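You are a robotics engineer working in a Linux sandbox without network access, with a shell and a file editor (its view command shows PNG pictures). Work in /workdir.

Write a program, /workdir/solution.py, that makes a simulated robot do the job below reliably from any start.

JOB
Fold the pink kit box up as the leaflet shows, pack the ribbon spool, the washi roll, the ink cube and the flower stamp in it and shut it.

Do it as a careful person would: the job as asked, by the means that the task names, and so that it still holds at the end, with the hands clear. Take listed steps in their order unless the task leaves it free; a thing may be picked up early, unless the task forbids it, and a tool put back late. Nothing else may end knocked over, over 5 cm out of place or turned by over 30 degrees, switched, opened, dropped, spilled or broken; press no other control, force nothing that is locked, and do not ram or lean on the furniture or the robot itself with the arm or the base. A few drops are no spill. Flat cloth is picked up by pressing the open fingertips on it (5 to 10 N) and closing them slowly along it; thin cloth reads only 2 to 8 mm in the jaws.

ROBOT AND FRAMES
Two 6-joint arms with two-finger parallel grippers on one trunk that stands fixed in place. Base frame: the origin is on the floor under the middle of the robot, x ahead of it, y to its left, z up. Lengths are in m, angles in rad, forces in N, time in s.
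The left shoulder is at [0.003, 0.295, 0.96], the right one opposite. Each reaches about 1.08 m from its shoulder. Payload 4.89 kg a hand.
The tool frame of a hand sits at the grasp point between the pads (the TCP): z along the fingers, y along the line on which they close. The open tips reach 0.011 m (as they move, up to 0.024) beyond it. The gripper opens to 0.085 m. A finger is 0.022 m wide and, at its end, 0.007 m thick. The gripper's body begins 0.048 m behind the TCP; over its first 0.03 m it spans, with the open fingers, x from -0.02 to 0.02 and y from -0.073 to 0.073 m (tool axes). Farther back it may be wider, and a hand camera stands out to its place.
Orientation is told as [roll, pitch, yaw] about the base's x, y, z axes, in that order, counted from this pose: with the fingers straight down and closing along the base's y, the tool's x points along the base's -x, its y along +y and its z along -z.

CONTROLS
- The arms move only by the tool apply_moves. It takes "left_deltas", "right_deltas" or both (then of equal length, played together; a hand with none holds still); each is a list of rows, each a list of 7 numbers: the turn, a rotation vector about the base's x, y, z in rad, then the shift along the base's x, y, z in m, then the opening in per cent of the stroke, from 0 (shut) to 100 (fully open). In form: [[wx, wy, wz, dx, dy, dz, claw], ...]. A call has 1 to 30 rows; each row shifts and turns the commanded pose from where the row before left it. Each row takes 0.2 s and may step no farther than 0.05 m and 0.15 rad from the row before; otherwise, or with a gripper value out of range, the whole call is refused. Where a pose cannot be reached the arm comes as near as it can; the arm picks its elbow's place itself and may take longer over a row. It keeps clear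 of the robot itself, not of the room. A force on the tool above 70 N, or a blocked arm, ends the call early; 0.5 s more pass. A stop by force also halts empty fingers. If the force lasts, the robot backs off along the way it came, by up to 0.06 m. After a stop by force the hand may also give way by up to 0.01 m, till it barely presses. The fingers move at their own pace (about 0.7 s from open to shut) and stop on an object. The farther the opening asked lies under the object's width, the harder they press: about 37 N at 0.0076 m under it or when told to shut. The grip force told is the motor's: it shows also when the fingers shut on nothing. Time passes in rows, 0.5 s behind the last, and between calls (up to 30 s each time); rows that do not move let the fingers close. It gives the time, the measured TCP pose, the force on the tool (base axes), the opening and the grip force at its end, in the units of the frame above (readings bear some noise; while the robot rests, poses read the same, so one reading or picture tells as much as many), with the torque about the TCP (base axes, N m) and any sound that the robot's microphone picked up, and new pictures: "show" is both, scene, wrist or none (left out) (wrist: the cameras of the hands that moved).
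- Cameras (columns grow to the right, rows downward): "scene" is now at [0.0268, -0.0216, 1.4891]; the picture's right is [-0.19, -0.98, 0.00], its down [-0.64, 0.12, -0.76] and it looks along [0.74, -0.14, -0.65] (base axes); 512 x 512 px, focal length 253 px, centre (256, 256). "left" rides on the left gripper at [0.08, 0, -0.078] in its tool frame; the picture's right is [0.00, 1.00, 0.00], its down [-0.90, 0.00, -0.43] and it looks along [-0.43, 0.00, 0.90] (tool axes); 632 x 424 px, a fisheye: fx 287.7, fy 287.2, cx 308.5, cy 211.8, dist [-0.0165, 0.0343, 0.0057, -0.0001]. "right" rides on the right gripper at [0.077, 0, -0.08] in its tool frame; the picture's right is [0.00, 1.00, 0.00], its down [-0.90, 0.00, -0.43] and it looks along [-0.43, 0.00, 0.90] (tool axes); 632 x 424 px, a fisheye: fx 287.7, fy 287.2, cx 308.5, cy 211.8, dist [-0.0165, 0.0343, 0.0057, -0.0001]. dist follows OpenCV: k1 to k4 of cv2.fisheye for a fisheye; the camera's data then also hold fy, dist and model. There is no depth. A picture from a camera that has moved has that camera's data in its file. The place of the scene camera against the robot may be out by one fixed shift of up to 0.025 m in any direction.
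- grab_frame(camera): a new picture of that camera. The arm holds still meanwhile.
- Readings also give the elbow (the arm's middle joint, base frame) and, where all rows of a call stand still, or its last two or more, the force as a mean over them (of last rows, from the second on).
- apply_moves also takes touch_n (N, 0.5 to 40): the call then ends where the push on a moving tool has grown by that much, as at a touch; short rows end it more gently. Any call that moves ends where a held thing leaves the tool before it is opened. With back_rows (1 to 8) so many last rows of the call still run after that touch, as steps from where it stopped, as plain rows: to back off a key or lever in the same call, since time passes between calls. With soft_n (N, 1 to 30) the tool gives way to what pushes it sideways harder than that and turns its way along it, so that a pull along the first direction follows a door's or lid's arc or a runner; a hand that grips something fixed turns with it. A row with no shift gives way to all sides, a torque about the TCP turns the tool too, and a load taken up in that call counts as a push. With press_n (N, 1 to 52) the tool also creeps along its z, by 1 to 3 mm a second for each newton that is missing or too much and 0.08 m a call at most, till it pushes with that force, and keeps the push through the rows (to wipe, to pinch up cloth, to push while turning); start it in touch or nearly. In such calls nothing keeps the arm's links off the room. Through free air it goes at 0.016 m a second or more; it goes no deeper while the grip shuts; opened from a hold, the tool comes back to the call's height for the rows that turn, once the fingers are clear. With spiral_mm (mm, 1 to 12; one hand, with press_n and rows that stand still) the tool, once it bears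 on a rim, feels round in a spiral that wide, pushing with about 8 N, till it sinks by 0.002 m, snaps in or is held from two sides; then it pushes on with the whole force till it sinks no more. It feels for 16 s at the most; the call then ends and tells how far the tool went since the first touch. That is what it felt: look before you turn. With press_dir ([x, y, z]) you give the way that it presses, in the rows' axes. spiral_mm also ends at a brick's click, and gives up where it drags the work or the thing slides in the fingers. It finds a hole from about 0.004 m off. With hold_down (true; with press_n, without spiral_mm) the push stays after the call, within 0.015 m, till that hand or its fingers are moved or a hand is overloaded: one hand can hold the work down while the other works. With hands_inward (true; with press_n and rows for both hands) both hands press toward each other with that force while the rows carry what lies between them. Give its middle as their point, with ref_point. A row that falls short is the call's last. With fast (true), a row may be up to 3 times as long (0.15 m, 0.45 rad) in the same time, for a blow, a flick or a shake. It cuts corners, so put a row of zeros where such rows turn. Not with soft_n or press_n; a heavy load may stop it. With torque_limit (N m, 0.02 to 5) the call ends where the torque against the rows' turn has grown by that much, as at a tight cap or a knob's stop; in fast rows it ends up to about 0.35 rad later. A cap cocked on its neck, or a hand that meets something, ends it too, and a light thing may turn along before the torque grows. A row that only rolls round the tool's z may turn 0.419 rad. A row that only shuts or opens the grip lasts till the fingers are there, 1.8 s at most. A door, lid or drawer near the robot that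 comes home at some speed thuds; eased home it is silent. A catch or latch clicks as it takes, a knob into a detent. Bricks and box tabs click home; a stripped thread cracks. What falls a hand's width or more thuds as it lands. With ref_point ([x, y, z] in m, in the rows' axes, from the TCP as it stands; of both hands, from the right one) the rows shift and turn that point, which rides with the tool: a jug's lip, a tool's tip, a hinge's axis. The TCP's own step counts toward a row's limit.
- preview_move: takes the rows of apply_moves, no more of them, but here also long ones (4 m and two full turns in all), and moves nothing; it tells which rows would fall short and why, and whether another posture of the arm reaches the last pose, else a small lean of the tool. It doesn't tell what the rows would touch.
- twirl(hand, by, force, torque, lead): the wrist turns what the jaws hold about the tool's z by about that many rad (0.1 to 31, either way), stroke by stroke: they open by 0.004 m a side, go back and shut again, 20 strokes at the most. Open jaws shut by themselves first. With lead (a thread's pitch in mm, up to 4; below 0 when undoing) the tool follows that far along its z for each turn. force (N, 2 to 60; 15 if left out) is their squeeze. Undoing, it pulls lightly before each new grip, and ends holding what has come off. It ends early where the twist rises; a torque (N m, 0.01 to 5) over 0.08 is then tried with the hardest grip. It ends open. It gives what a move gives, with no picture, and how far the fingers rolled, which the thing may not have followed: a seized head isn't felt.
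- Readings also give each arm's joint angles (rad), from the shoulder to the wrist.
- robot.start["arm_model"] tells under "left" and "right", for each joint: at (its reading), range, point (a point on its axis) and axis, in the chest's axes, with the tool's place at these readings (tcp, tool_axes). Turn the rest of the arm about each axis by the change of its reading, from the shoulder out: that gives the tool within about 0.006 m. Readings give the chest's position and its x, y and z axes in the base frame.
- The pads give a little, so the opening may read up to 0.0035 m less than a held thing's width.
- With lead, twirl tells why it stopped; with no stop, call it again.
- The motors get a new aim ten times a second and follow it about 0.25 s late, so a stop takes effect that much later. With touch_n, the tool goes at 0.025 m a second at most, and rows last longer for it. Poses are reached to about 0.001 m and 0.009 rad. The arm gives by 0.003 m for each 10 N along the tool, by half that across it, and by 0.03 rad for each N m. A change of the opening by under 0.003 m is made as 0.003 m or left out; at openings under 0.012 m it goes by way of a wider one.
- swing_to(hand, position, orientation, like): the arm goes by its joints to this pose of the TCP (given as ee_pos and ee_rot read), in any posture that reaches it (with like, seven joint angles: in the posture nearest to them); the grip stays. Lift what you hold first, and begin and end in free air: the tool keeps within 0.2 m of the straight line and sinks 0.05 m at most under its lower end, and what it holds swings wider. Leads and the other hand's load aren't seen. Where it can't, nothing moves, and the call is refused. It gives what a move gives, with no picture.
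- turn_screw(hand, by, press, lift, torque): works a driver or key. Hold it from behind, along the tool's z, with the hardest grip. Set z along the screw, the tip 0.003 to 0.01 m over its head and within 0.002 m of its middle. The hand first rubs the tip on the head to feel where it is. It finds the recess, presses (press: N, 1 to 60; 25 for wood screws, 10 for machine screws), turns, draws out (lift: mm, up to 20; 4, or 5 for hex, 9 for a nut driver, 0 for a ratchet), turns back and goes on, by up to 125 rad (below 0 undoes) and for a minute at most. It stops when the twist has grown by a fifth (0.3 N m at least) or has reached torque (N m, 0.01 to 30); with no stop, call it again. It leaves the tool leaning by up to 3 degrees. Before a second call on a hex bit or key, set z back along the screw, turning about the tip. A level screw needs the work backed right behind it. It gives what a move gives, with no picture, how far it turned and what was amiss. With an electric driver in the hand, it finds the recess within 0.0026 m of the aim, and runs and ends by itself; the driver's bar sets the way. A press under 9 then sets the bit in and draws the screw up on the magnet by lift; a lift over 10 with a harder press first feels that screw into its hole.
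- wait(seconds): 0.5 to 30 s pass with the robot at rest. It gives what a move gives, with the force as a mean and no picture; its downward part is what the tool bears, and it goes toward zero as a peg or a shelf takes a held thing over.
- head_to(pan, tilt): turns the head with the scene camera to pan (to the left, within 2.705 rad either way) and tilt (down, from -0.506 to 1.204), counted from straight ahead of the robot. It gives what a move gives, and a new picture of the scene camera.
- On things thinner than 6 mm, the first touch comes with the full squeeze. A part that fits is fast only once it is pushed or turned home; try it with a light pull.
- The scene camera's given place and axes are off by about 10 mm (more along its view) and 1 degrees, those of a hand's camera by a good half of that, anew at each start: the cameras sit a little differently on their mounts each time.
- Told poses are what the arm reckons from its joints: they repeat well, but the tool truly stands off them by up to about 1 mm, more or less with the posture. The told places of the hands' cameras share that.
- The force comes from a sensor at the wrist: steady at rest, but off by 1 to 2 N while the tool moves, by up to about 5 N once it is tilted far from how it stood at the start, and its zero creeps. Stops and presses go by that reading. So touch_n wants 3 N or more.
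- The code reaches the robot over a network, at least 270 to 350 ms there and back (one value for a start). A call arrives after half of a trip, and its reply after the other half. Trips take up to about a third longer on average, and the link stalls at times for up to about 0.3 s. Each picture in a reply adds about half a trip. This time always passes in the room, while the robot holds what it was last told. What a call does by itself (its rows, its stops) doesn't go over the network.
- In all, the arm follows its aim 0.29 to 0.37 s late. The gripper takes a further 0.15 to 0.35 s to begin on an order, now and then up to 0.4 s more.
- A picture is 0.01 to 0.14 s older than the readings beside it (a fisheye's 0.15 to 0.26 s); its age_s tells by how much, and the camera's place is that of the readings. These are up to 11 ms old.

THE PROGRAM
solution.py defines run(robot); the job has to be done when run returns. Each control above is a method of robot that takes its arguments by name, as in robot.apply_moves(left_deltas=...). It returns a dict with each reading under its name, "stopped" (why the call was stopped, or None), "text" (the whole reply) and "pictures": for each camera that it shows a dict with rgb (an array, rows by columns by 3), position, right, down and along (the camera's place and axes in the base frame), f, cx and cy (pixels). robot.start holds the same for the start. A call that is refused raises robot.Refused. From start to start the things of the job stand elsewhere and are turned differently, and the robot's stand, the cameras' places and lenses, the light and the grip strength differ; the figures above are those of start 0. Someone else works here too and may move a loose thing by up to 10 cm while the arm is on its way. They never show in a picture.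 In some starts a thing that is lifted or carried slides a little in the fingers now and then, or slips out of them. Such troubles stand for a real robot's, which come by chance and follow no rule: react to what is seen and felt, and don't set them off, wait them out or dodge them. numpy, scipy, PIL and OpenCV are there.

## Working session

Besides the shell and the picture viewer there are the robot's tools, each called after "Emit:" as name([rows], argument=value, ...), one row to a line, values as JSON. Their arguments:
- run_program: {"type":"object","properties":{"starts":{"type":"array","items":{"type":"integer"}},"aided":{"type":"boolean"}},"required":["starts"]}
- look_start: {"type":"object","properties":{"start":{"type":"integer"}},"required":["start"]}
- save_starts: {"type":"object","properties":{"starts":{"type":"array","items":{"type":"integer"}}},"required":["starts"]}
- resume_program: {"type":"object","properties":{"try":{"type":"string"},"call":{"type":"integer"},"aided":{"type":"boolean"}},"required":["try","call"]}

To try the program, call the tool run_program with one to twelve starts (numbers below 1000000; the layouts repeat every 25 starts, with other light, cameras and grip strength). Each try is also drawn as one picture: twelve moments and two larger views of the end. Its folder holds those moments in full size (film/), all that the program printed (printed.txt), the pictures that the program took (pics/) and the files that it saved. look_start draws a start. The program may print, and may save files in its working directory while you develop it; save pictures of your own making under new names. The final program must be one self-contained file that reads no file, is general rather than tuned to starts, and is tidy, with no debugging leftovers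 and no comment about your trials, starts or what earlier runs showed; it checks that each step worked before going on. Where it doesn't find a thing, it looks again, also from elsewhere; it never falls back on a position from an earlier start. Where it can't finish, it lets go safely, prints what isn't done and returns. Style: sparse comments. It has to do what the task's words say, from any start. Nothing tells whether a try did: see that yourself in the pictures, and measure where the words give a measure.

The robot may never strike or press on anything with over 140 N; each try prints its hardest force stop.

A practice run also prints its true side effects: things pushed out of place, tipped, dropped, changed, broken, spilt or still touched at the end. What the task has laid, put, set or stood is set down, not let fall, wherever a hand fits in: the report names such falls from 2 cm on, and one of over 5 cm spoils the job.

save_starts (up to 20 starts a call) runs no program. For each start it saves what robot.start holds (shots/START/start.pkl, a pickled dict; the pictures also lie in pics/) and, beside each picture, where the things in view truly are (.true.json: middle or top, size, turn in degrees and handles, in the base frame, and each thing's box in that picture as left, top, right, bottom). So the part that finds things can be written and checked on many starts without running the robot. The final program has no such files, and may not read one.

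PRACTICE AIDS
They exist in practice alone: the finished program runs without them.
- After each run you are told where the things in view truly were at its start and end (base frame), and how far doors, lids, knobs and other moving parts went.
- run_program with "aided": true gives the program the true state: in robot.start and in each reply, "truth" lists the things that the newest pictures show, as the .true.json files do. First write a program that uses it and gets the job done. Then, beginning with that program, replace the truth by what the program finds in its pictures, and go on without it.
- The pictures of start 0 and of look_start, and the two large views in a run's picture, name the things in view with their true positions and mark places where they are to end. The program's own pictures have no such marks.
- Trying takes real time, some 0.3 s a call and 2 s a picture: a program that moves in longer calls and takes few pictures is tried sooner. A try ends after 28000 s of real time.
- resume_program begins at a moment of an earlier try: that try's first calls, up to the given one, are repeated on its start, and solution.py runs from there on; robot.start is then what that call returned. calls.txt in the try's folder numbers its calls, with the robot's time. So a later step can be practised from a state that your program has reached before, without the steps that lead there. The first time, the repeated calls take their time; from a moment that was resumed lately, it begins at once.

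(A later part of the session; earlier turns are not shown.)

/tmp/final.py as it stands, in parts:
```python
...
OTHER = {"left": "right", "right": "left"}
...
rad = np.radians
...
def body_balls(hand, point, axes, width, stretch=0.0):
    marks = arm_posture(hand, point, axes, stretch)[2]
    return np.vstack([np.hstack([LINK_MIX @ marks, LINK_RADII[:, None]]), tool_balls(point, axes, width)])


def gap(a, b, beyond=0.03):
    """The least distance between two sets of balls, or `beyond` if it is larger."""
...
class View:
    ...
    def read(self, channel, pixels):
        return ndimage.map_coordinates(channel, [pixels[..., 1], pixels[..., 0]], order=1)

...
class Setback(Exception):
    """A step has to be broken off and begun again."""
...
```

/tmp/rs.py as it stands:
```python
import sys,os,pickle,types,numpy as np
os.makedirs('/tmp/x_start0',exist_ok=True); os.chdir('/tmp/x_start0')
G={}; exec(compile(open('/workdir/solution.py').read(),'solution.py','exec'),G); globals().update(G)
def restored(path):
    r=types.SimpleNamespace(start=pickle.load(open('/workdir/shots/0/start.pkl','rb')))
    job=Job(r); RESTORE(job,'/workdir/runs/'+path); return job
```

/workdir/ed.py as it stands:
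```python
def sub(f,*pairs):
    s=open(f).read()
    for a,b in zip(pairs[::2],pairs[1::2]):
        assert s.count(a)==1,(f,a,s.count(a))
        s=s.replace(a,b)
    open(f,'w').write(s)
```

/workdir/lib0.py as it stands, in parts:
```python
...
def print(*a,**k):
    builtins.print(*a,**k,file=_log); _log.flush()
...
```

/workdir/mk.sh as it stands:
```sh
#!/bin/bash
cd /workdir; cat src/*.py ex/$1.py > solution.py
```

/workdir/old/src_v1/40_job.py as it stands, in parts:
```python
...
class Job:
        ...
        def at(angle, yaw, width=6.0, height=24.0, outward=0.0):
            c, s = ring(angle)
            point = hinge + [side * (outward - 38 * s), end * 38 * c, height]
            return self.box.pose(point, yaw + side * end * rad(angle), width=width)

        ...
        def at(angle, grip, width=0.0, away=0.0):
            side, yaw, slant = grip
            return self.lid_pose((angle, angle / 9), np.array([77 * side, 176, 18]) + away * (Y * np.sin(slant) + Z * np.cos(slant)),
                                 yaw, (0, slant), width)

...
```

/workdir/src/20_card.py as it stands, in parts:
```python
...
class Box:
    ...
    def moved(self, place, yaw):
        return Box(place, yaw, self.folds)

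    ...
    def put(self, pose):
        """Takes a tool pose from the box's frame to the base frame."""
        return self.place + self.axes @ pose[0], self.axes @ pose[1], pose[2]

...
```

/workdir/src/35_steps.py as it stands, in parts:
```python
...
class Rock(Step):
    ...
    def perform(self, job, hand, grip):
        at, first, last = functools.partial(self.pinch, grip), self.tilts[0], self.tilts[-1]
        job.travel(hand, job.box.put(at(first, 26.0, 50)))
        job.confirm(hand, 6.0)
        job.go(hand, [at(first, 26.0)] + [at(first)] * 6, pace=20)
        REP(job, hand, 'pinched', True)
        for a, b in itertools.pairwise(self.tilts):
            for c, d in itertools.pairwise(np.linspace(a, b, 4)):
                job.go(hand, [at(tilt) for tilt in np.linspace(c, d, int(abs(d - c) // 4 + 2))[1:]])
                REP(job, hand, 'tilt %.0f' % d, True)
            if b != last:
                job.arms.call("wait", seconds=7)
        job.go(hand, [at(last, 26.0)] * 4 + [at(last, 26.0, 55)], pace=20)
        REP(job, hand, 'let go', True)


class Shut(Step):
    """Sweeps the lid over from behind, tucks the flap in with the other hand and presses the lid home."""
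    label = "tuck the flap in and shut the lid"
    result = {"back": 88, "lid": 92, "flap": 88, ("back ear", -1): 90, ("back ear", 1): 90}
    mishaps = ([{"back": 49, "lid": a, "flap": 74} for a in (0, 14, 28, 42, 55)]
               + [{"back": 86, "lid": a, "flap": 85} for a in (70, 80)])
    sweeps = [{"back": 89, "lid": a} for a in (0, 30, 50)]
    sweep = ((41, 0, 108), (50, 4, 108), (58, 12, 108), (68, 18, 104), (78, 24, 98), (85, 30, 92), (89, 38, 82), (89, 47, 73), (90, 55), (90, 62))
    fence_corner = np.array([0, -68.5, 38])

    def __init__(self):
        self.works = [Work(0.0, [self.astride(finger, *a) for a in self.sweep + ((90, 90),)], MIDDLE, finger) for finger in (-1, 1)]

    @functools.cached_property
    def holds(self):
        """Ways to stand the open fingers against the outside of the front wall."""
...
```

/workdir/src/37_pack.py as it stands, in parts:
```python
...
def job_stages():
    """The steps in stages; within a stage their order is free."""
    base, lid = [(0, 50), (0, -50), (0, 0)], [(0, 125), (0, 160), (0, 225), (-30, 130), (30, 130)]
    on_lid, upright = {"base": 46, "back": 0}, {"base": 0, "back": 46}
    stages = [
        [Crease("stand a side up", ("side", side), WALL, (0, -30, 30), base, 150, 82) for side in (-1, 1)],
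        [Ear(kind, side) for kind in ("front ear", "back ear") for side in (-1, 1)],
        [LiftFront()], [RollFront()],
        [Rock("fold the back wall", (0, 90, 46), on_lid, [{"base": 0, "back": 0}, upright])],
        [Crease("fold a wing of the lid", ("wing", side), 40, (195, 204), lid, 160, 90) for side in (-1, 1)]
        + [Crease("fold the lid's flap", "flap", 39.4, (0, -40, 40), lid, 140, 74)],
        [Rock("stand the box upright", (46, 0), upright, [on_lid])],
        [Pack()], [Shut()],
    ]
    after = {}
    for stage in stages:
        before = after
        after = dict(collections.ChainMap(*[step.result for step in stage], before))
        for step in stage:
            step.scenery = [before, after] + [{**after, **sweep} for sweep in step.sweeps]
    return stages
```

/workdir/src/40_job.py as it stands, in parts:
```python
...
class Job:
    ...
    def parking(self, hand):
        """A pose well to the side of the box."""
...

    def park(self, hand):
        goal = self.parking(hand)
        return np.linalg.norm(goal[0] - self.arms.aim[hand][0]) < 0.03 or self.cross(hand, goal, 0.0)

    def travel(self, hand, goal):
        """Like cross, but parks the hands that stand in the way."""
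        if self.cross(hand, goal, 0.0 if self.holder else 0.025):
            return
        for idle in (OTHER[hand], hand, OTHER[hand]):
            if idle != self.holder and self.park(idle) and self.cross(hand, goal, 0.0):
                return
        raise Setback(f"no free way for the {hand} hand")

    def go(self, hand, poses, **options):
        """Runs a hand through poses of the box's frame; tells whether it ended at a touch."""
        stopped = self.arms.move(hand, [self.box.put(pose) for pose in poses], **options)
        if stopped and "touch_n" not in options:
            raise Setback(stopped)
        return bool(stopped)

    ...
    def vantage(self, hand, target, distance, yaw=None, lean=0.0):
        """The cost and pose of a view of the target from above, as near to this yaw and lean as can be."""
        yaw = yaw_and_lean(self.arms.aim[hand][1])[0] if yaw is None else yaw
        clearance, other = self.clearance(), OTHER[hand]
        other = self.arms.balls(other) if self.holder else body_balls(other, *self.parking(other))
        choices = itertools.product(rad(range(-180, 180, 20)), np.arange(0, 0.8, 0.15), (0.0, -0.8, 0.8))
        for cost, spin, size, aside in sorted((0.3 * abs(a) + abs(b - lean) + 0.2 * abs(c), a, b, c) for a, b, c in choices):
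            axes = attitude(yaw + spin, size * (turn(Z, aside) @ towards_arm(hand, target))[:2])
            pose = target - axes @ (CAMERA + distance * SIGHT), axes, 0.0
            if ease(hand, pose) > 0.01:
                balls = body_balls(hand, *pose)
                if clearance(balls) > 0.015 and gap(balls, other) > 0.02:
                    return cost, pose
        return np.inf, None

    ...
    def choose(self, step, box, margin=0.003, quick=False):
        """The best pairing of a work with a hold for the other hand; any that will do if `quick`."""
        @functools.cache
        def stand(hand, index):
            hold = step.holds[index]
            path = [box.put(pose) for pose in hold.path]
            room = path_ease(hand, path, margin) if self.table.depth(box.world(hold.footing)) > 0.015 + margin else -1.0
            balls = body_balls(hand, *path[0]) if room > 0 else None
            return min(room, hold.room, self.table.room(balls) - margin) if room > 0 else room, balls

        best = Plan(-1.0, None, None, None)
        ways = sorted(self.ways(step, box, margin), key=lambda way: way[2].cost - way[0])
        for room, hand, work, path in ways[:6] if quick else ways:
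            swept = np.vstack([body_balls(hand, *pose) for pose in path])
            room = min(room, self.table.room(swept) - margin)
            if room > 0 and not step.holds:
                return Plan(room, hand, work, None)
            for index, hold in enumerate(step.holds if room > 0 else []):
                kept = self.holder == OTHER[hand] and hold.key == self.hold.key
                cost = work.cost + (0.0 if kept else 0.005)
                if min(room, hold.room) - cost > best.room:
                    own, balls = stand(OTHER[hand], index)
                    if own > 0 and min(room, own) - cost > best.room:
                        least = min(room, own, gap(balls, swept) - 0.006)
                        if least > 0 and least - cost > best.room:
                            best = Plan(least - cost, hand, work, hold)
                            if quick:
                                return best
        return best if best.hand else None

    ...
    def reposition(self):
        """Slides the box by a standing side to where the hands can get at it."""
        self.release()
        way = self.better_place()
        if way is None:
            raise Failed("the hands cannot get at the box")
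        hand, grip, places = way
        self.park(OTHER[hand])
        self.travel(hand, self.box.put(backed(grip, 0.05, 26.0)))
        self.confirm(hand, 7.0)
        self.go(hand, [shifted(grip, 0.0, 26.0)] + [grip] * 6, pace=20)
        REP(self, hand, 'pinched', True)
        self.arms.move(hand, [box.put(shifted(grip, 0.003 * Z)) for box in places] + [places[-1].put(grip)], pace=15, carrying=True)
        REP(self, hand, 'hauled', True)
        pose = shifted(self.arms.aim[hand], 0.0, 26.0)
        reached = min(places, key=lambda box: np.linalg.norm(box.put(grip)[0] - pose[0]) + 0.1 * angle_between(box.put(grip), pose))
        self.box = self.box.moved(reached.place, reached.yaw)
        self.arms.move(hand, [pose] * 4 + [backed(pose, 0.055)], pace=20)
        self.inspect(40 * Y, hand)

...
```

```bash
cd /workdir; cut -c1-260 runs/033_start262/log.txt | sed 's/Lbe=[0-9]* //; s/Lfe=[0-9]* //; s/Rfe=[0-9]* //; s/fr=[0-9]* in=[0-9]* //; s/top=[0-9]*//; s/fit .*| true/true/' | grep -v "item\|grip \|at .* tcp" | head -90
```

```text
CK 141
== t402 fold the back wall left 0.02 None
ROUTE FAIL left [0.736 0.033 0.781] (np.float64(0.3496411163676411), array([0.27316639, 0.47471844])) -> [ 0.652 -0.038  0.815] (np.float64(1.5766147440627198), array([ 0.00494563, -0.84998561])) 0.025 gap -0.014030102588654381 other [0.758 0.006 0.934]
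  #145 confirm left [0.733 0.005] 0.2 err[-0.3  1.1] 0.2 z-0.0 doubt 0.6 apart 1.8 discord 0.11 n132
  #147 t417 l pinched tcp[-81.  -7.  42.] e[ 0.8 -0.6 -0.1] F[0.  0.3 1.5] w2.7/32 | Ls=90 Rs=89  box [ 0. -2.  2.] -0 t0
  #149 t420 l tilt 30 tcp[-82.  23.  74.] e[ 0.5 -0.6  1.3] F[ 0.4 -0.4  2.7] w2.7/32 | bk=26 Ls=90 Rs=89  box [ 0.  7. 37.] -0 t30
  #151 t423 l tilt 60 tcp[-81.  65.  86.] e[ 1.2 -0.5  1.1] F[-0.5 -1.2  2.1] w2.7/33 | bk=57 Ls=90 lid=3  box [ 1. 33. 61.] -0 t60
  #153 t426 l tilt 90 tcp[-81. 107.  75.] e[ 1.1 -0.4  0.4] F[-0.2 -0.9  2. ] w2.7/33 | bk=88 Ls=90 lid=2  box [ 1. 67. 70.] -0 t90
  #156 t436 l tilt 75 tcp[-81.  87.  82.] e[ 0.5 -0.6 -0.1] F[ 0.3 -0.   0.9] w2.7/33 | bk=74 Ls=90 lid=2  box [-0. 49. 67.] -0 t75
  #158 t438 l tilt 61 tcp[-81.  66.  84.] e[ 1.1 -0.4 -0.3] F[0.  0.2 0.4] w2.7/32 | bk=60 Ls=90 lid=1  box [ 1. 33. 60.] -0 t61
  #160 t441 l tilt 46 tcp[-81.  45.  81.] e[ 0.9 -0.7 -0.6] F[-0.5  0.4 -0.2] w2.7/33 | bk=46 Ls=90 Rs=89  box [ 1. 20. 49.] 1 t46
  #162 t444 l let go tcp[-82.  42. 136.] e[ 0.2 -0.7 -0.5] F[-0.1 -0.7 -0.2] w25.8/0 | bk=43 Ls=90 Rbe=86 Rs=89  box [ 1. 18. 47.] 1 t43
  #164 locate left [0.734 0.006] 0.8 err[-0.3  1.3] -0.2 z-0.0 doubt 1.7 discord 0.00 [ 21 203 297] n97 true 43 bk=43 Lbe=86 Lfe=90 Ls=90 Rbe=86 Rfe=90 Rs=89 top=91
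CK 164
== t447 fold a wing of the lid left 0.0041 ((30, 130, 2.8), array([4.71, 0.3 , 3.14]))
ROUTE FAIL right [ 0.5   -0.282  0.969] (np.float64(0.0019999999999999996), array([-0., -0.])) -> [0.762 0.14  0.821] (np.float64(1.5854587444924886), array([ 0.00439857, -0.29996775])) 0.025 gap -0.03573712799295946 other [0.734 0.131 0.934]
  #167 confirm right [0.734 0.007] 0.7 err[-0.3  1.2] -0.3 z-0.0 doubt 1.5 apart 0.9 discord 0.06 n100
  #169 t465 r hold tcp[ 28. 132.  29.] e[0. 0. 0.] F[-1.3  3.2 28.9] w0.0/28 | 
  #170 confirm right [0.734 0.008] 0.6 err[0.2 2.4] -0.4 z-0.0 doubt 2.3 apart 1.8 discord 0.00 n54
  #172 t476 l touch -0.4 tcp[-95. 203.  22.] e[0. 0. 0.] F[ 0.6 -1.   2.4] w60.4/0 | 
  #173 t478 l in tcp[-87. 204.  22.] e[-2.8 -0.3  0.2] F[-7.3 -1.7  3.9] w61.6/4 | 
  #174 t479 l in tcp[-86. 204.  21.] e[-4.2 -0.3  0. ] F[-11.4  -1.5   5. ] w62.3/7 | 
  #175 t484 l arc tcp[-66. 204.  55.] e[-3.5  0.2  1.8] F[-9.7  2.2  8. ] w61.9/6 | 
  #176 t486 l over tcp[-27. 204.  33.] e[-0.2 -0.1  0.7] F[-0.4 -2.9  4.4] w60.8/1 | 
  #180 locate left [0.734 0.007] 0.5 err[-0.3  2.8] 0.5 z-0.0 doubt 1.3 discord 0.00 [  0 118 120  91] n130 true 43 bk=43 Lbe=86 Lw=91 Ls=90 Rbe=86 Rs=89 top=91
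CK 180
== t498 fold a wing of the lid left 0.0043 ((-30, 130, 2.8), array([3.67, 0.3 , 3.14]))
ROUTE FAIL right [0.763 0.14  0.779] (np.float64(1.5846936368542102), array([ 0.00228683, -0.30399777])) -> [0.706 0.138 0.821] (np.float64(0.5322348036419933), array([-0.25850254, -0.15223808])) 0.025 gap -0.04006026027372117 other [0.678 0.157 0.928]
  #184 confirm right [0.735 0.007] 0.3 err[0.8 1. ] 0.3 z-0.0 doubt 1.0 apart 1.6 discord 0.08 n124
  #186 t515 r hold tcp[-28. 130.  29.] e[0. 0. 0.] F[ 0.7  2.  27.7] w0.0/28 | 
  #187 confirm right [0.734 0.009] -0.1 err[-0.1  4.4] -0.1 z-0.0 doubt 1.9 apart 3.3 discord 0.00 n55
  #189 t522 l touch -0.2 tcp[ 95. 204.  22.] e[0. 0. 0.] F[-0.3  0.2  2.2] w60.0/1 | 
  #190 t524 l in tcp[ 87. 205.  22.] e[2.8 1.  0.9] F[11.9  0.4  0.7] w61.6/7 | 
  #191 t529 l arc tcp[ 66. 205.  56.] e[1.9 1.2 2.7] F[6.3 2.  5.3] w61.2/5 | 
  #192 t531 l over tcp[ 26. 204.  35.] e[-0.6 -0.2  2. ] F[0.1 0.6 5.9] w60.4/1 | 
  #196 locate left [0.732 0.007] 0.6 err[-2.3  1.4] -0.4 z-0.0 doubt 1.7 discord 0.00 [ 3 55 69 69] n122 true 43 bk=43 Lbe=86 Lw=91 Ls=90 Rbe=86 Rw=91 Rs=89 top=91
CK 196
== t544 fold the lid's flap left 0.002 ((-30, 130, 2.8), array([3.67, 0.3 , 3.14]))
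  #198 t553 l touch -0.3 tcp[ 40. 255.  22.] e[0. 0. 0.] F[-1.1 -1.3  2.5] w59.7/0 | 
  #199 t555 l in tcp[ 40. 247.  22.] e[-0.1  3.5  0.4] F[-0.9  9.1  1.5] w61.2/5 | 
  #200 t556 l in tcp[ 40. 247.  22.] e[-0.   4.1  0.3] F[-0.9  9.7  1.7] w61.2/6 | 
  #201 t561 l arc tcp[ 40. 230.  54.] e[0.3 3.8 2.2] F[0.6 7.9 5.8] w61.2/5 | 
  #202 t563 l over tcp[ 39. 193.  41.] e[-0.8  0.7  1.3] F[-1.3  0.2  4.9] w60.8/1 | 
  #206 locate left [0.732 0.005] 0.5 err[-2.2  0.7] -0.5 z-0.0 doubt 1.7 discord 0.01 [ 8 66 84 56] n132 true 43 bk=43 Lbe=86 Lw=91 Ls=90 flap=75 Rbe=86 Rw=91 Rs
CK 206
== t575 stand the box upright left 0.02 None
ROUTE FAIL left [0.752 0.153 0.934] (np.float64(-0.32999399998749995), array([0.00475629, 0.00154197])) -> [0.65  0.048 0.872] (np.float64(1.578910767865209), array([ 0.00038258, -0.04714699])) 0.025 gap -0.033891394263303835 other [0.706 0.139 0.779]
  #210 confirm left [0.734 0.006] 0.7 err[-0.4  0.3] -0.3 z-0.0 doubt 0.9 apart 2.2 discord 0.00 n180
  #212 t592 l pinched tcp[-82.  46.  82.] e[-0.2  0.3  0.2] F[-0.  -0.1  0.6] w2.7/32 | bk=43 Lw=91 Ls=90 Rbe=86  box [-1. 18. 47.] -0 t43
  #214 t594 l tilt 31 tcp[-82.  25.  74.] e[0.4 0.2 1. ] F[-0.8  0.3  0.4] w2.7/33 | bk=41 Lw=91 Ls=90 Rbe=85  box [ 0.  8. 33.] 1 t28
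  #216 t596 l tilt 15 tcp[-82.   7.  60.] e[-0.2  0.3  0.5] F[-0.6  0.2  0.8] w2.7/33 | bk=41 Lw=91 Ls=90 Rbe=85  box [-1.  2. 16.] 1 t12
  #218 t598 l tilt 0 tcp[-81.  -6.  47.] e[ 0.8 -0.1  4.5] F[-0.4  4.6 10.8] w2.7/33 | bk=40 Lw=91 Ls=90 Rbe=85  box [ 0. -2.  2.] 1 t0
  #220 t602 l let go tcp[-83. -47.  78.] e[-0.6  0.8  0.1] F[-0.8  0.7  0.7] w25.8/0 | bk=40 Ls=90 Rbe=85 Rs=89  box [ 0. -2.  1.] 1 t0
  #222 locate left [0.731 0.004] 0.3 err[-0.6  1.3] -0.7 z-0.0 doubt 1.9 discord 0.00 [ 32 417] n63 true 0 bk=40 Lbe=86 Lw=91 Ls=90 flap=75 Rbe=85 Rw=91 Rs=89 to
CK 222
== t608 pack the goods left 0.02 None
pack ribbon spool right 1.57 0.0 [-27. -22.  23.]
ROUTE FAIL right [ 0.84  -0.35   0.804] (np.float64(1.5707963267948966), array([-0., -0.])) -> [ 0.704 -0.018  0.838] (np.float64(1.5765115672583654), array([-0., -0.])) 0.025 gap 0.012699514449418785 other [0.73  0.13  0.935]
  #234 t638 r down 0.1 tcp[-26. -22.  28.] e[0. 0. 0.] F[0.1 0.5 1.4] w41.4/18 | 
ROUTE FAIL left [0.5   0.286 0.969] (np.float64(1.579), array([-0.00001641,  0.00199993])) -> [0.731 0.028 0.934] (np.float64(1.579), array([-0., -0.])) 0.025 gap -0.03149483586853596 other [ 0.705 -0.018  0.838]
  #238 locate left [0.732 0.003] 0.5 err[-0.3  0.2] -0.5 z-0.0 doubt 1.6 discord 0.00 [33] n77 true 0 bk=40 in=89 Lbe=86 Lw=91 Ls=90 flap=75 Rbe=85 Rw=91 top=90
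CK 238
== t648 pack the goods left 0.02 None
pack washi roll right 1.57 0.0 [-27.  26.  19.]
ROUTE FAIL right [ 0.765 -0.358  0.804] (np.float64(1.5707963267948966), array([0., 0.])) -> [0.704 0.029 0.838] (np.float64(1.5798288891929742), array([-0., -0.])) 0.025 gap -0.056595529039499035 other [0.731 0.028 0.934]
  #250 t676 r down -0.0 tcp[-27.  26.  28.] e[0. 0. 0.] F[-0.1  0.6  1.4] w41.0/18 | 
ROUTE FAIL left [0.5   0.287 0.97 ] (np.float64(1.579), array([-0.00001641,  0.00199993])) -> [0.731 0.027 0.934] (np.float64(1.579), array([-0., -0.])) 0.025 gap -0.05710190366439194 other [0.705 0.029 0.838]
  #254 locate left [0.732 0.003] 0.6 err[-0.1  0. ] -0.4 z-0.0 doubt 1.5 discord 0.01 [36] n80 true 0 bk=40 in=89 Lbe=86 Lw=91 Ls=90 flap=75 Rbe=85 Rw=91 top=90
CK 254
== t686 pack the goods left 0.02 None
pack ink cube right 4.71 0.0 [ 30. -23.  23.]
ROUTE FAIL right [ 0.831 -0.265  0.805] (np.float64(-1.5009831567151235), array([-0.,  0.])) -> [ 0.762 -0.02   0.839] (np.float64(-1.5609099467107106), array([-0., -0.])) 0.025 gap -0.028354593336569936 other [0.731 0.027 0.934]
  #266 t720 r down -0.1 tcp[ 30. -24.  29.] e[0. 0. 0.] F[0.1 0.1 2.1] w33.8/18 | 
ROUTE FAIL left [0.5   0.286 0.97 ] (np.float64(1.579), array([-0.00001641,  0.00199993])) -> [0.732 0.027 0.934] (np.float64(1.579), array([-0., -0.])) 0.025 gap -0.028312832787593792 other [ 0.763 -0.02   0.839]
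  #270 locate left [0.732 0.003] 0.5 err[-0.1  0.3] -0.5 z-0.0 doubt 1.5 discord 0.00 [38] n79 true 0 bk=40 in=89 Lbe=86 Lw=91 Ls=90 flap=75 Rbe=85 Rw=91 top=90
CK 270
== t729 pack the goods left 0.02 None
pack flower stamp right 0.0 0.0 [30. 24. 23.]
ROUTE FAIL right [ 0.757 -0.273  0.806] (np.float64(0.06981317007977318), array([0., 0.])) -> [0.762 0.028 0.84 ] (np.float64(1.5796010465790136), array([-0., -0.])) 0.025 gap -0.06866617473769858 other [0.732 0.027 0.934]
  #282 t762 r down -0.3 tcp[30. 24. 29.] e[0. 0. 0.] F[0.4 0.6 1.8] w30.0/18 | 
ROUTE FAIL left [0.5   0.288 0.97 ] (np.float64(1.579), array([-0.00001641,  0.00199993])) -> [0.732 0.027 0.934] (np.float64(1.579), array([-0., -0.])) 0.025 gap -0.06852724780947372 other [0.762 0.027 0.839]
  #286 locate left [0.732 0.003] 0.5 err[0.  0.3] -0.5 z-0.0 doubt 1.5 discord 0.00 [50] n81 true 0 bk=40 in=89 Lbe=86 Lw=91 Ls=90 flap=75 Rbe=85 Rw=91 top=90
CK 286
== t771 tuck the flap in and shut the lid left 0.0135 ('fence', np.int64(1))
  #288 confirm right [0.731 0.003] 0.3 err[-0.8 -0.2] -0.7 z-0.0 doubt 2.4 apart 1.3 discord 0.08 n89
  #289 t783 r hold tcp[ -1. -84.  41.] e[-0.8  0.2 -0. ] F[-0.2  2.8  1. ] w85.1/1 | 
  #290 confirm right [0.732 0.   ] 0.3 err[ 0.  -2.5] 0.3 z-0.0 doubt 5.6 apart 3.2 discord 0.11 n2
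  #293 t796 l swept tcp[ 0. 43. 68.] e[0.4 1.1 0.3] F[0.7 0.9 0.8] w85.1/0 | bk=90 lid=60 flap=75 Rbe=90  box [-0. -0.  1.] 0 t0
  #296 t802 r tucked tcp[  0. -65.  87.] e[ 0.4 -0.4  0.6] F[-0.6  0.8  1.7] w85.1/1 | bk=90 Lw=91 lid=61 flap=105  box [-0. -0.  1.] 0 t0
  #297 t803 l shutting tcp[ 0. 41. 67.] e[0.3 0.8 0.3] F[1.6 0.8 0.4] w85.1/0 | 
```

View /workdir/runs/033_start262/film.png

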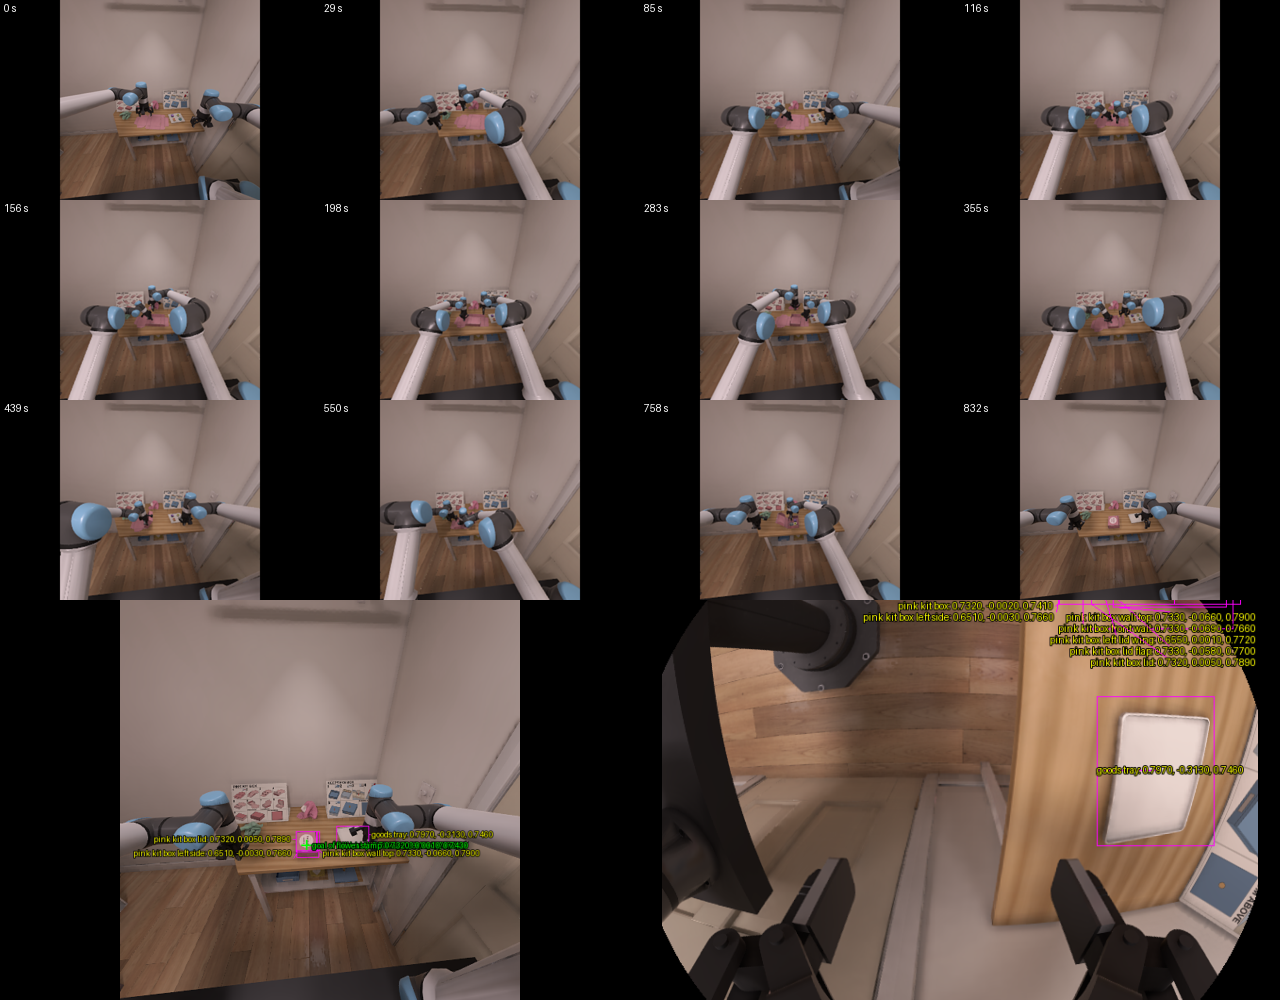

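```bash
cd /workdir; tail -12 runs/033_start262/log.txt | cut -c1-200; for n in 109 107 121; do echo --- $n; grep -v "cpu\|^pack\|pack the" /tmp/fake_start$n/log.txt | cut -c1-210 | grep -B4 -A3 "FAKE\|SETBACK" | awk '{k=$1 $2} k!=p||$1!="FAKE"{print} {p=k}'; done; for n in 100 101 104 107 108 109 113 114 115 119 121 123; do echo $n; grep -h "^==.*\(wing\|lid's\)" /tmp/fake_start$n/log.txt | cut -c9-150; done
```

```text
  #290 confirm right [0.732 0.   ] 0.3 err[ 0.  -2.5] 0.3 z-0.0 doubt 5.6 apart 3.2 discord 0.11 n2
  #293 t796 l swept tcp[ 0. 43. 68.] e[0.4 1.1 0.3] F[0.7 0.9 0.8] w85.1/0 | bk=90 fr=90 in=89 Lbe=90 Lfe=90 lid=60 flap=75 Rbe=90 Rfe=90 top=90 box [-0. -0.  1.] 0 t0
  #296 t802 r tucked tcp[  0. -65.  87.] e[ 0.4 -0.4  0.6] F[-0.6  0.8  1.7] w85.1/1 | bk=90 fr=89 in=89 Lbe=90 Lfe=90 Lw=91 lid=61 flap=105 Rfe=90 top=90 box [-0. -0.  1.] 0 t0
  #297 t803 l shutting tcp[ 0. 41. 67.] e[0.3 0.8 0.3] F[1.6 0.8 0.4] w85.1/0 | 
  #298 t804 l shutting tcp[ 0. 39. 65.] e[0.2 1.1 0.6] F[1.5 1.3 2.6] w85.5/1 | 
  #299 t806 l shutting tcp[ 0. 36. 63.] e[0.2 0.9 0.9] F[-0.5  1.2  2.7] w85.9/1 | 
  #300 t807 l shutting tcp[ 0. 36. 62.] e[0.3 1.2 1.3] F[-0.4  0.8  3.4] w85.9/2 | 
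  #302 t810 l shutting tcp[ 1. 32. 57.] e[0.9 0.9 0.5] F[ 1.2 -0.1  0.7] w85.1/0 | 
  #304 t812 l shut tcp[ 0. 29. 51.] e[0.3 0.5 0.5] F[0.4 0.1 3.5] w85.5/0 | bk=90 fr=89 in=89 Lbe=90 Lw=91 lid=93 flap=88 Rw=91 Rs=90 top=90 box [-0. -5.  1.] -1 t0
ROUTE FAIL left [0.732 0.037 0.853] (np.float64(0.0091646320893328), array([-0.00195552,  0.2133713 ])) -> [0.756 0.003 0.934] (np.float64(0.0091646320893328), array([-0., -0.])) 0.025 gap 0.016530037
  #309 locate left [ 0.732 -0.002] 0.4 err[0.5 0.5] 0.4 z-0.0 doubt 1.7 discord 0.00 [   6 1843 2011 1967 1751 1195   73   42] n132 fit Ls=90 Rs=93 Lfe=90 Rfe=90 Lbe=90 Rbe=90 front=88 top=90 inner=90
END t832 calls 311 cpu 38 left 0 | bk=87 fr=89 in=89 Lbe=90 Lfe=90 Lw=91 Ls=90 lid=93 flap=87 Rbe=90 Rfe=90 Rw=91 Rs=90 top=90
--- 109
ROUTE FAIL left [ 0.737 -0.053  0.797] (np.float64(2.5167482673599744), array([-0.10302238,  0.40716875])) -> [ 0.63  -0.115  0.815] (np.float64(1.2950177909639435), array([-0.23145172, -0.81788147])) 0.025 gap
ROUTE FAIL left [ 0.737 -0.053  0.797] (np.float64(2.5167482673599744), array([-0.10302238,  0.40716875])) -> [ 0.63  -0.115  0.815] (np.float64(1.2950177909639435), array([-0.23145172, -0.81788147])) 0.0 gap -
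ROUTE FAIL left [0.484 0.241 0.97 ] (np.float64(2.516748267359974), array([0., 0.])) -> [ 0.63  -0.115  0.815] (np.float64(1.2950177909639435), array([-0.23145172, -0.81788147])) 0.0 gap -7.67800381460829e-05 o
ROUTE FAIL left [0.484 0.241 0.97 ] (np.float64(2.516748267359974), array([0., 0.])) -> [ 0.63  -0.115  0.815] (np.float64(1.2950177909639435), array([-0.23145172, -0.81788147])) 0.0 gap -7.67800381460829e-05 o
SETBACK no free way for the left hand
== t300 fold a wing of the lid left 0.0043 ((30, 130, 2.8), array([5.76, 0.3 , 3.14]))
ROUTE FAIL right [ 0.511 -0.331  0.97 ] (np.float64(-2.817371189420747), array([-0., -0.])) -> [0.783 0.024 0.821] (np.float64(2.3422153421605416), array([ 0.20914598, -0.21507664])) 0.025 gap -0.02562831411656
== t356 fold a wing of the lid left 0.0043 ((-30, 130, 2.8), array([3.67, 0.3 , 3.14]))
--
== t403 fold the lid's flap left 0.0043 ((30, 130, 2.8), array([5.76, 0.3 , 3.14]))
ROUTE FAIL right [0.735 0.042 0.798] (np.float64(0.24782023976734596), array([-0.29083482, -0.07358741])) -> [0.783 0.024 0.821] (np.float64(2.3422153421605416), array([ 0.20914598, -0.21507664])) 0.025 gap -0.
== t449 stand the box upright left 0.02 None
ROUTE FAIL left [0.734 0.073 0.933] (np.float64(-0.2757785358309531), array([-0.2659118 ,  0.13889173])) -> [ 0.654 -0.032  0.872] (np.float64(1.2950177909639438), array([-0.01283837, -0.04536697])) 0.025 gap -
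   FAKE arms touch -0.011 left [ 0.629 -0.119  0.818]
ROUTE FAIL right [ 0.916 -0.49   0.806] (np.float64(1.5184364492350662), array([0.01046719, 0.19972591])) -> [ 0.69  -0.106  0.84 ] (np.float64(1.2950177909639438), array([0.05445923, 0.1924427 ])) 0.025 gap -0
ROUTE FAIL left [0.484 0.241 0.97 ] (np.float64(1.2950177909639435), array([-0., -0.])) -> [ 0.727 -0.072  0.934] (np.float64(1.2950177909639435), array([-0., -0.])) 0.025 gap -0.05815390848199075 other [ 0.69 
ROUTE FAIL right [ 0.841 -0.482  0.806] (np.float64(1.5184364492350662), array([0.01046719, 0.19972591])) -> [ 0.703 -0.059  0.84 ] (np.float64(1.2950177909639438), array([0.05445923, 0.1924427 ])) 0.025 gap -0
--- 107
ROUTE FAIL right [ 0.413 -0.125  0.97 ] (np.float64(3.016683552530094), array([-0., -0.])) -> [0.575 0.402 0.821] (np.float64(1.7503949106666266), array([ 0.09824905, -0.54115351])) 0.025 gap -0.012429839995820
== t276 roll the front wall over and lock its tabs left 0.0045 ((0, 45, 2.8), array([0.52, 0.42, 3.14]))
ROUTE FAIL right [0.577 0.407 0.798] (np.float64(1.7503949106666266), array([ 0.09824905, -0.54115351])) -> [0.574 0.406 0.821] (np.float64(1.7503949106666266), array([ 0.07502654, -0.4132445 ])) 0.025 gap -0.0
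== t327 fold the back wall left 0.02 None
   FAKE arms touch -0.005 left [0.596 0.485 0.82 ]
ROUTE FAIL left [0.599 0.483 0.877] (np.float64(-0.34400019172656865), array([-0.04438626,  0.01590111])) -> [0.648 0.379 0.934] (np.float64(-0.34400019172656865), array([-0., -0.])) 0.025 gap -0.01570197152404
== t365 fold a wing of the lid left 0.0017 ((0, 125, 2.8), array([5.76, 0.55, 0.7 ]))
ROUTE FAIL right [ 0.381 -0.091  0.97 ] (np.float64(1.7503949106666266), array([0., 0.])) -> [0.645 0.375 0.82 ] (np.float64(-1.7402635933220327), array([-0.41952817, -0.35566293])) 0.025 gap 0.0020564573039841
--- 121
== t230 lift the front wall right 0.001 ((0, 45, 2.8), array([ 1.05,  0.42, -0.7 ]))
== t266 roll the front wall over and lock its tabs right 0.0079 ((0, 45, 2.8), array([ 1.05,  0.42, -0.7 ]))
== t310 fold the back wall left 0.02 None
ROUTE FAIL left [0.701 0.032 0.797] (np.float64(-0.08559116479885683), array([0.34363979, 0.24147814])) -> [ 0.583 -0.012  0.815] (np.float64(1.1361393115971739), array([-0.35793443, -0.77096235])) 0.025 gap 0.
   FAKE arms touch -0.002 left [ 0.583 -0.012  0.825]
== t354 fold a wing of the lid left 0.0043 ((30, 130, 2.8), array([5.76, 0.3 , 3.14]))
ROUTE FAIL right [ 0.495 -0.271  0.97 ] (np.float64(-2.6271838183886507), array([-0., -0.])) -> [0.755 0.101 0.821] (np.float64(2.183336862793772), array([ 0.17248439, -0.245457  ])) 0.025 gap -0.02393929301879
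== t407 fold a wing of the lid left 0.0041 ((-30, 130, 2.8), array([4.71, 0.3 , 3.14]))
100
fold a wing of the lid left 0.0041 ((30, 130, 2.8), array([4.71, 0.3 , 3.14]))
fold a wing of the lid left 0.0041 ((-30, 130, 2.8), array([4.71, 0.3 , 3.14]))
fold the lid's flap left 0.0016 ((30, 130, 2.8), array([ 5.24,  0.3 , -2.44]))
101
fold a wing of the lid right 0.0041 ((30, 130, 2.8), array([4.71, 0.3 , 3.14]))
fold a wing of the lid right 0.0043 ((-30, 130, 2.8), array([3.67, 0.3 , 3.14]))
fold the lid's flap right 0.0083 ((-30, 130, 2.8), array([3.67, 0.3 , 3.14]))
104
fold a wing of the lid left 0.0008 ((0, 125, 2.8), array([4.19, 0.55, 0.  ]))
fold a wing of the lid left 0.0043 ((-30, 130, 2.8), array([3.67, 0.3 , 3.14]))
fold the lid's flap left 0.002 ((-30, 130, 2.8), array([3.67, 0.3 , 3.14]))
107
fold a wing of the lid left 0.0017 ((0, 125, 2.8), array([5.76, 0.55, 0.7 ]))
fold the lid's flap left 0.0057 ((0, 125, 2.8), array([5.76, 0.55, 0.7 ]))
fold a wing of the lid left 0.0043 ((-30, 130, 2.8), array([3.67, 0.3 , 3.14]))
108
fold a wing of the lid right 0.0041 ((30, 130, 2.8), array([4.71, 0.3 , 3.14]))
fold a wing of the lid right 0.0043 ((-30, 130, 2.8), array([3.67, 0.3 , 3.14]))
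fold the lid's flap right 0.0083 ((-30, 130, 2.8), array([3.67, 0.3 , 3.14]))
109
fold a wing of the lid left 0.0043 ((30, 130, 2.8), array([5.76, 0.3 , 3.14]))
fold a wing of the lid left 0.0043 ((-30, 130, 2.8), array([3.67, 0.3 , 3.14]))
fold the lid's flap left 0.0043 ((30, 130, 2.8), array([5.76, 0.3 , 3.14]))
113
fold a wing of the lid right 0.0041 ((30, 130, 2.8), array([4.71, 0.3 , 3.14]))
fold a wing of the lid right 0.0043 ((-30, 130, 2.8), array([3.67, 0.3 , 3.14]))
fold the lid's flap right 0.0063 ((-30, 130, 2.8), array([3.67, 0.3 , 3.14]))
114
fold a wing of the lid left 0.0041 ((30, 130, 2.8), array([4.71, 0.3 , 3.14]))
fold a wing of the lid left 0.0041 ((-30, 130, 2.8), array([4.71, 0.3 , 3.14]))
fold the lid's flap left 0.0005 ((-30, 130, 2.8), array([4.19, 0.3 , 2.44]))
115
fold a wing of the lid left 0.0041 ((30, 130, 2.8), array([4.71, 0.3 , 3.14]))
fold a wing of the lid left 0.0043 ((-30, 130, 2.8), array([3.67, 0.3 , 3.14]))
fold the lid's flap left 0.002 ((-30, 130, 2.8), array([3.67, 0.3 , 3.14]))
119
fold a wing of the lid left 0.0041 ((30, 130, 2.8), array([4.71, 0.3 , 3.14]))
fold the lid's flap left -0.0003 ((0, 125, 2.8), array([ 3.67,  0.55, -0.7 ]))
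fold a wing of the lid left 0.0043 ((-30, 130, 2.8), array([3.67, 0.3 , 3.14]))
121
fold a wing of the lid left 0.0043 ((30, 130, 2.8), array([5.76, 0.3 , 3.14]))
fold a wing of the lid left 0.0041 ((-30, 130, 2.8), array([4.71, 0.3 , 3.14]))
fold the lid's flap left 0.0043 ((30, 130, 2.8), array([5.76, 0.3 , 3.14]))
123
fold a wing of the lid left 0.0041 ((30, 130, 2.8), array([4.71, 0.3 , 3.14]))
fold a wing of the lid left 0.0041 ((-30, 130, 2.8), array([4.71, 0.3 , 3.14]))
fold the lid's flap left 0.0016 ((30, 130, 2.8), array([ 5.24,  0.3 , -2.44]))
```

```bash
cd /workdir; cat > /tmp/e.py <<'E'
from ed import sub
sub('src/37_pack.py','{"base": 46, "back": 0}, {"base": 0, "back": 46}','{"base": 44, "back": 0}, {"base": 0, "back": 42}',
 '(0, 90, 46)','(0, 91, 44)','(46, 0), upright','(44, 2), upright')
sub('src/35_steps.py','sweep = ((41, 0, 108), (50, 4, 108),','sweep = ((37, 0, 108), (48, 3, 108),',
 '[{"back": 49, "lid": a, "flap": 74} for a in (0, 14, 28, 42, 55)]','[{"back": 44, "lid": 0, "flap": 74}] + [{"back": 51, "lid": a, "flap": 74} for a in (13, 28, 42, 55)]',
 '''        job.travel(hand, job.box.put(at(first, 26.0, 50)))
''','''        job.clear_for(hand)
        job.travel(hand, job.box.put(at(first, 26.0, 50)))
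''','wait", seconds=7)\n        job.go(hand, [at(last','wait", seconds=9)\n        job.go(hand, [at(last')
sub('src/40_job.py','''    def travel(self, hand, goal):
''','''    def clear_for(self, hand):
        """Parks the other hand, if need be after this one."""
        if not (self.park(OTHER[hand]) or self.park(hand) and self.park(OTHER[hand])):
            raise Setback(f"the {OTHER[hand]} hand cannot get out of the way")

    def travel(self, hand, goal):
''','''        hand, grip, places = way
        self.park(OTHER[hand])
''','''        hand, grip, places = way
        self.clear_for(hand)
''','''            if room > 0 and not step.holds:
                return''','''            if room > 0 and not step.holds and gap(swept, self.parked(OTHER[hand])) > 0.012 + margin:
                return''',
'''    def park(self, hand):
''','''    def parked(self, hand):
        return body_balls(hand, *self.parking(hand))

    def park(self, hand):
''','''body_balls(other, *self.parking(other))''','''self.parked(other)''')
E
PYTHONPATH=. python3 /tmp/e.py; ./mk.sh dbg
cat > /tmp/t5.py <<'E'
exec(open('/tmp/rs.py').read())
import time,collections
job=restored('033_start262/ck_164.pkl'); job.holder=None
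steps=job.stages[0]
spots=[(x,y) for x in (-55,-30,0,30,55) for y in (122,135,150)]
res=collections.defaultdict(dict)
boxes=[job.box.moved(p+[0.74],rad(a)) for p,a in (([0.723,0.0],-25),([0.733,0.005],0),([0.70,0.0],-168),([0.724,0.015],-155),([0.745,-0.012],-13))]
for st in steps:
    for sp in spots:
        st.spots=[sp]; st.__dict__.pop('holds',None)
        r=[job.choose(st,b) for b in boxes]
        print(list(st.result)[0],sp,len(st.holds),[p and (round(p.room*1000+5,1),np.round(p.hold.key[1],2).tolist()) for p in r],flush=True)
E
OMP_NUM_THREADS=1 python3 /tmp/t5.py | sed 's/np.float64//g' | cut -c1-200
```

```text
('wing', -1) (-55, 122) 65 [None, None, None, None, None]
('wing', -1) (-55, 135) 2 [None, None, None, None, None]
('wing', -1) (-55, 150) 1 [None, None, None, None, None]
('wing', -1) (-30, 122) 162 [((3.0), [5.24, 0.55, -0.7]), ((3.0), [5.24, 0.55, -0.7]), ((3.0), [5.24, 0.55, -0.7]), ((3.0), [5.24, 0.55, -0.7]), ((3.0), [5.24, 0.55, -0.7])]
('wing', -1) (-30, 135) 194 [((5.8), [5.76, 0.8, 0.7]), ((2.6), [4.71, 0.55, -0.7]), ((5.8), [5.76, 0.8, 0.7]), ((5.8), [5.76, 0.8, 0.7]), ((2.6), [4.71, 0.55, -0.7])]
('wing', -1) (-30, 150) 160 [((3.6), [5.76, 0.8, 0.7]), None, ((3.5), [5.76, 0.8, 0.7]), ((3.6), [5.76, 0.8, 0.7]), None]
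('wing', -1) (0, 122) 198 [((8.0), [5.24, 0.3, 2.44]), ((8.0), [5.24, 0.3, 2.44]), ((6.2), [5.76, 0.55, 0.7]), ((8.0), [5.24, 0.3, 2.44]), ((8.0), [5.24, 0.3, 2.44])]
('wing', -1) (0, 135) 207 [((7.1), [5.76, 0.55, 0.7]), ((6.5), [5.24, 0.42, 2.44]), ((3.5), [5.24, 0.42, 2.44]), ((7.1), [5.76, 0.55, 0.7]), ((6.5), [5.24, 0.42, 2.44])]
('wing', -1) (0, 150) 217 [((2.5), [5.24, 0.55, 2.44]), ((2.5), [5.24, 0.55, 2.44]), ((2.5), [5.24, 0.55, 2.44]), ((2.5), [5.24, 0.55, 2.44]), ((2.5), [5.24, 0.55, 2.44])]
('wing', -1) (30, 122) 164 [((4.7), [4.71, 0.3, 3.14]), ((4.7), [4.71, 0.3, 3.14]), ((4.7), [4.71, 0.3, 3.14]), ((4.7), [4.71, 0.3, 3.14]), ((4.7), [4.71, 0.3, 3.14])]
('wing', -1) (30, 135) 204 [((7.7), [4.71, 0.3, 3.14]), ((7.7), [4.71, 0.3, 3.14]), ((11.1), [5.76, 0.42, 3.14]), ((7.7), [4.71, 0.3, 3.14]), ((7.7), [4.71, 0.3, 3.14])]
('wing', -1) (30, 150) 201 [((9.5), [5.24, 0.42, -2.44]), ((9.5), [5.24, 0.42, -2.44]), ((9.0), [5.24, 0.55, -0.7]), ((9.5), [5.24, 0.42, -2.44]), ((9.5), [5.24, 0.42, -2.44])]
('wing', -1) (55, 122) 85 [((2.2), [4.71, 0.3, 3.14]), ((2.2), [4.71, 0.3, 3.14]), ((2.2), [4.71, 0.3, 3.14]), ((2.2), [4.71, 0.3, 3.14]), ((2.2), [4.71, 0.3, 3.14])]
('wing', -1) (55, 135) 99 [((3.3), [5.24, 0.3, -2.44]), ((3.3), [5.24, 0.3, -2.44]), ((3.3), [5.24, 0.3, -2.44]), ((2.4), [4.19, 0.3, -0.7]), ((3.3), [5.24, 0.3, -2.44])]
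('wing', -1) (55, 150) 71 [((1.5), [4.19, 0.55, -2.44]), ((1.5), [4.19, 0.55, -2.44]), ((1.5), [4.19, 0.55, -2.44]), ((1.5), [4.19, 0.55, -2.44]), ((1.5), [4.19, 0.55, -2.44])]
('wing', 1) (-55, 122) 85 [((2.2), [4.71, 0.3, 3.14]), ((2.2), [4.71, 0.3, 3.14]), ((2.2), [4.71, 0.3, 3.14]), ((2.2), [4.71, 0.3, 3.14]), ((2.2), [4.71, 0.3, 3.14])]
('wing', 1) (-55, 135) 99 [((2.4), [5.24, 0.3, 0.7]), ((3.3), [4.19, 0.3, 2.44]), ((3.3), [4.19, 0.3, 2.44]), ((3.3), [4.19, 0.3, 2.44]), ((3.3), [4.19, 0.3, 2.44])]
('wing', 1) (-55, 150) 71 [((1.5), [5.24, 0.55, 2.44]), ((1.5), [5.24, 0.55, 2.44]), ((1.5), [5.24, 0.55, 2.44]), ((1.5), [5.24, 0.55, 2.44]), ((1.5), [5.24, 0.55, 2.44])]
('wing', 1) (-30, 122) 164 [((4.7), [4.71, 0.3, 3.14]), ((4.7), [4.71, 0.3, 3.14]), ((4.7), [4.71, 0.3, 3.14]), ((4.7), [4.71, 0.3, 3.14]), ((4.7), [4.71, 0.3, 3.14])]
('wing', 1) (-30, 135) 204 [((7.7), [4.71, 0.3, 3.14]), ((11.1), [3.67, 0.42, 3.14]), ((11.1), [3.67, 0.42, 3.14]), ((4.8), [3.67, 0.42, 3.14]), ((11.1), [3.67, 0.42, 3.14])]
('wing', 1) (-30, 150) 201 [((9.5), [4.19, 0.42, 2.44]), ((10.9), [3.67, 0.42, 3.14]), ((9.0), [4.19, 0.55, 0.7]), ((4.8), [4.19, 0.42, 2.44]), ((9.5), [4.19, 0.42, 2.44])]
('wing', 1) (0, 122) 198 [((8.0), [4.19, 0.3, -2.44]), ((8.0), [4.19, 0.3, -2.44]), ((6.2), [3.67, 0.55, -0.7]), ((4.8), [3.67, 0.55, -0.7]), ((8.0), [4.19, 0.3, -2.44])]
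('wing', 1) (0, 135) 207 [((7.1), [3.67, 0.55, -0.7]), ((7.1), [3.67, 0.55, -0.7]), ((3.0), [4.19, 0.42, -2.44]), ((1.2), [4.19, 0.55, -0.7]), ((7.1), [3.67, 0.55, -0.7])]
('wing', 1) (0, 150) 217 [((2.5), [4.19, 0.55, -2.44]), ((2.5), [4.19, 0.55, -2.44]), ((2.5), [4.19, 0.55, -2.44]), ((0.4), [4.19, 0.55, 3.14]), ((2.5), [4.19, 0.55, -2.44])]
('wing', 1) (30, 122) 162 [((3.0), [4.19, 0.55, 0.7]), ((3.0), [4.19, 0.55, 0.7]), ((3.0), [4.19, 0.55, 0.7]), ((1.1), [3.67, 0.8, 0.0]), ((3.0), [4.19, 0.55, 0.7])]
('wing', 1) (30, 135) 194 [((5.8), [3.67, 0.8, -0.7]), ((5.8), [3.67, 0.8, -0.7]), ((5.8), [3.67, 0.8, -0.7]), ((4.8), [3.67, 0.8, -0.7]), ((5.8), [3.67, 0.8, -0.7])]
('wing', 1) (30, 150) 160 [((3.6), [3.67, 0.8, -0.7]), ((3.6), [3.67, 0.8, -0.7]), ((3.0), [3.67, 0.8, -0.7]), None, ((3.6), [3.67, 0.8, -0.7])]
('wing', 1) (55, 122) 65 [None, None, None, None, None]
('wing', 1) (55, 135) 2 [None, None, None, None, None]
('wing', 1) (55, 150) 1 [None, None, None, None, None]
flap (-55, 122) 84 [((1.1), [3.67, 0.42, -2.44]), ((1.1), [3.67, 0.42, -2.44]), None, None, ((1.1), [3.67, 0.42, -2.44])]
flap (-55, 135) 98 [((1.1), [4.71, 0.55, 0.0]), ((1.3), [4.19, 0.3, 2.44]), None, None, ((1.3), [4.19, 0.3, 2.44])]
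flap (-55, 150) 70 [((-0.5), [5.24, 0.55, 2.44]), ((-0.5), [5.24, 0.55, 2.44]), None, None, ((-0.5), [5.24, 0.55, 2.44])]
flap (-30, 122) 164 [((3.6), [5.24, 0.3, 2.44]), ((3.6), [5.24, 0.3, 2.44]), None, None, ((3.6), [5.24, 0.3, 2.44])]
flap (-30, 135) 201 [((4.1), [4.19, 0.42, 0.7]), ((7.9), [3.67, 0.42, 3.14]), None, None, ((7.9), [3.67, 0.42, 3.14])]
flap (-30, 150) 200 [((8.5), [4.19, 0.42, 2.44]), ((4.2), [3.67, 0.55, 3.14]), None, None, ((4.2), [3.67, 0.55, 3.14])]
flap (0, 122) 200 [((5.2), [5.76, 0.55, 0.7]), ((3.8), [5.76, 0.42, 0.7]), None, None, ((3.8), [5.76, 0.42, 0.7])]
flap (0, 135) 205 [((2.5), [3.14, 0.8, 0.0]), None, None, None, None]
flap (0, 150) 213 [((0.7), [3.14, 0.8, 0.0]), None, None, None, None]
flap (30, 122) 164 [((4.6), [4.19, 0.3, -2.44]), ((4.6), [4.19, 0.3, -2.44]), None, None, ((4.6), [4.19, 0.3, -2.44])]
flap (30, 135) 201 [((5.6), [5.24, 0.3, -2.44]), ((5.6), [5.24, 0.3, -2.44]), None, None, ((5.6), [5.24, 0.3, -2.44])]
flap (30, 150) 200 [((9.5), [5.24, 0.42, -2.44]), ((9.5), [5.24, 0.42, -2.44]), None, None, ((9.5), [5.24, 0.42, -2.44])]
flap (55, 122) 84 [((1.2), [4.71, 0.3, 3.14]), ((1.2), [4.71, 0.3, 0.0]), None, None, ((1.2), [4.71, 0.3, 0.0])]
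flap (55, 135) 98 [((2.3), [5.24, 0.3, -2.44]), ((2.3), [5.24, 0.3, -2.44]), None, None, ((2.3), [5.24, 0.3, -2.44])]
flap (55, 150) 70 [((0.5), [4.19, 0.55, -2.44]), ((0.5), [4.19, 0.55, -2.44]), None, None, ((0.5), [4.19, 0.55, -2.44])]
```

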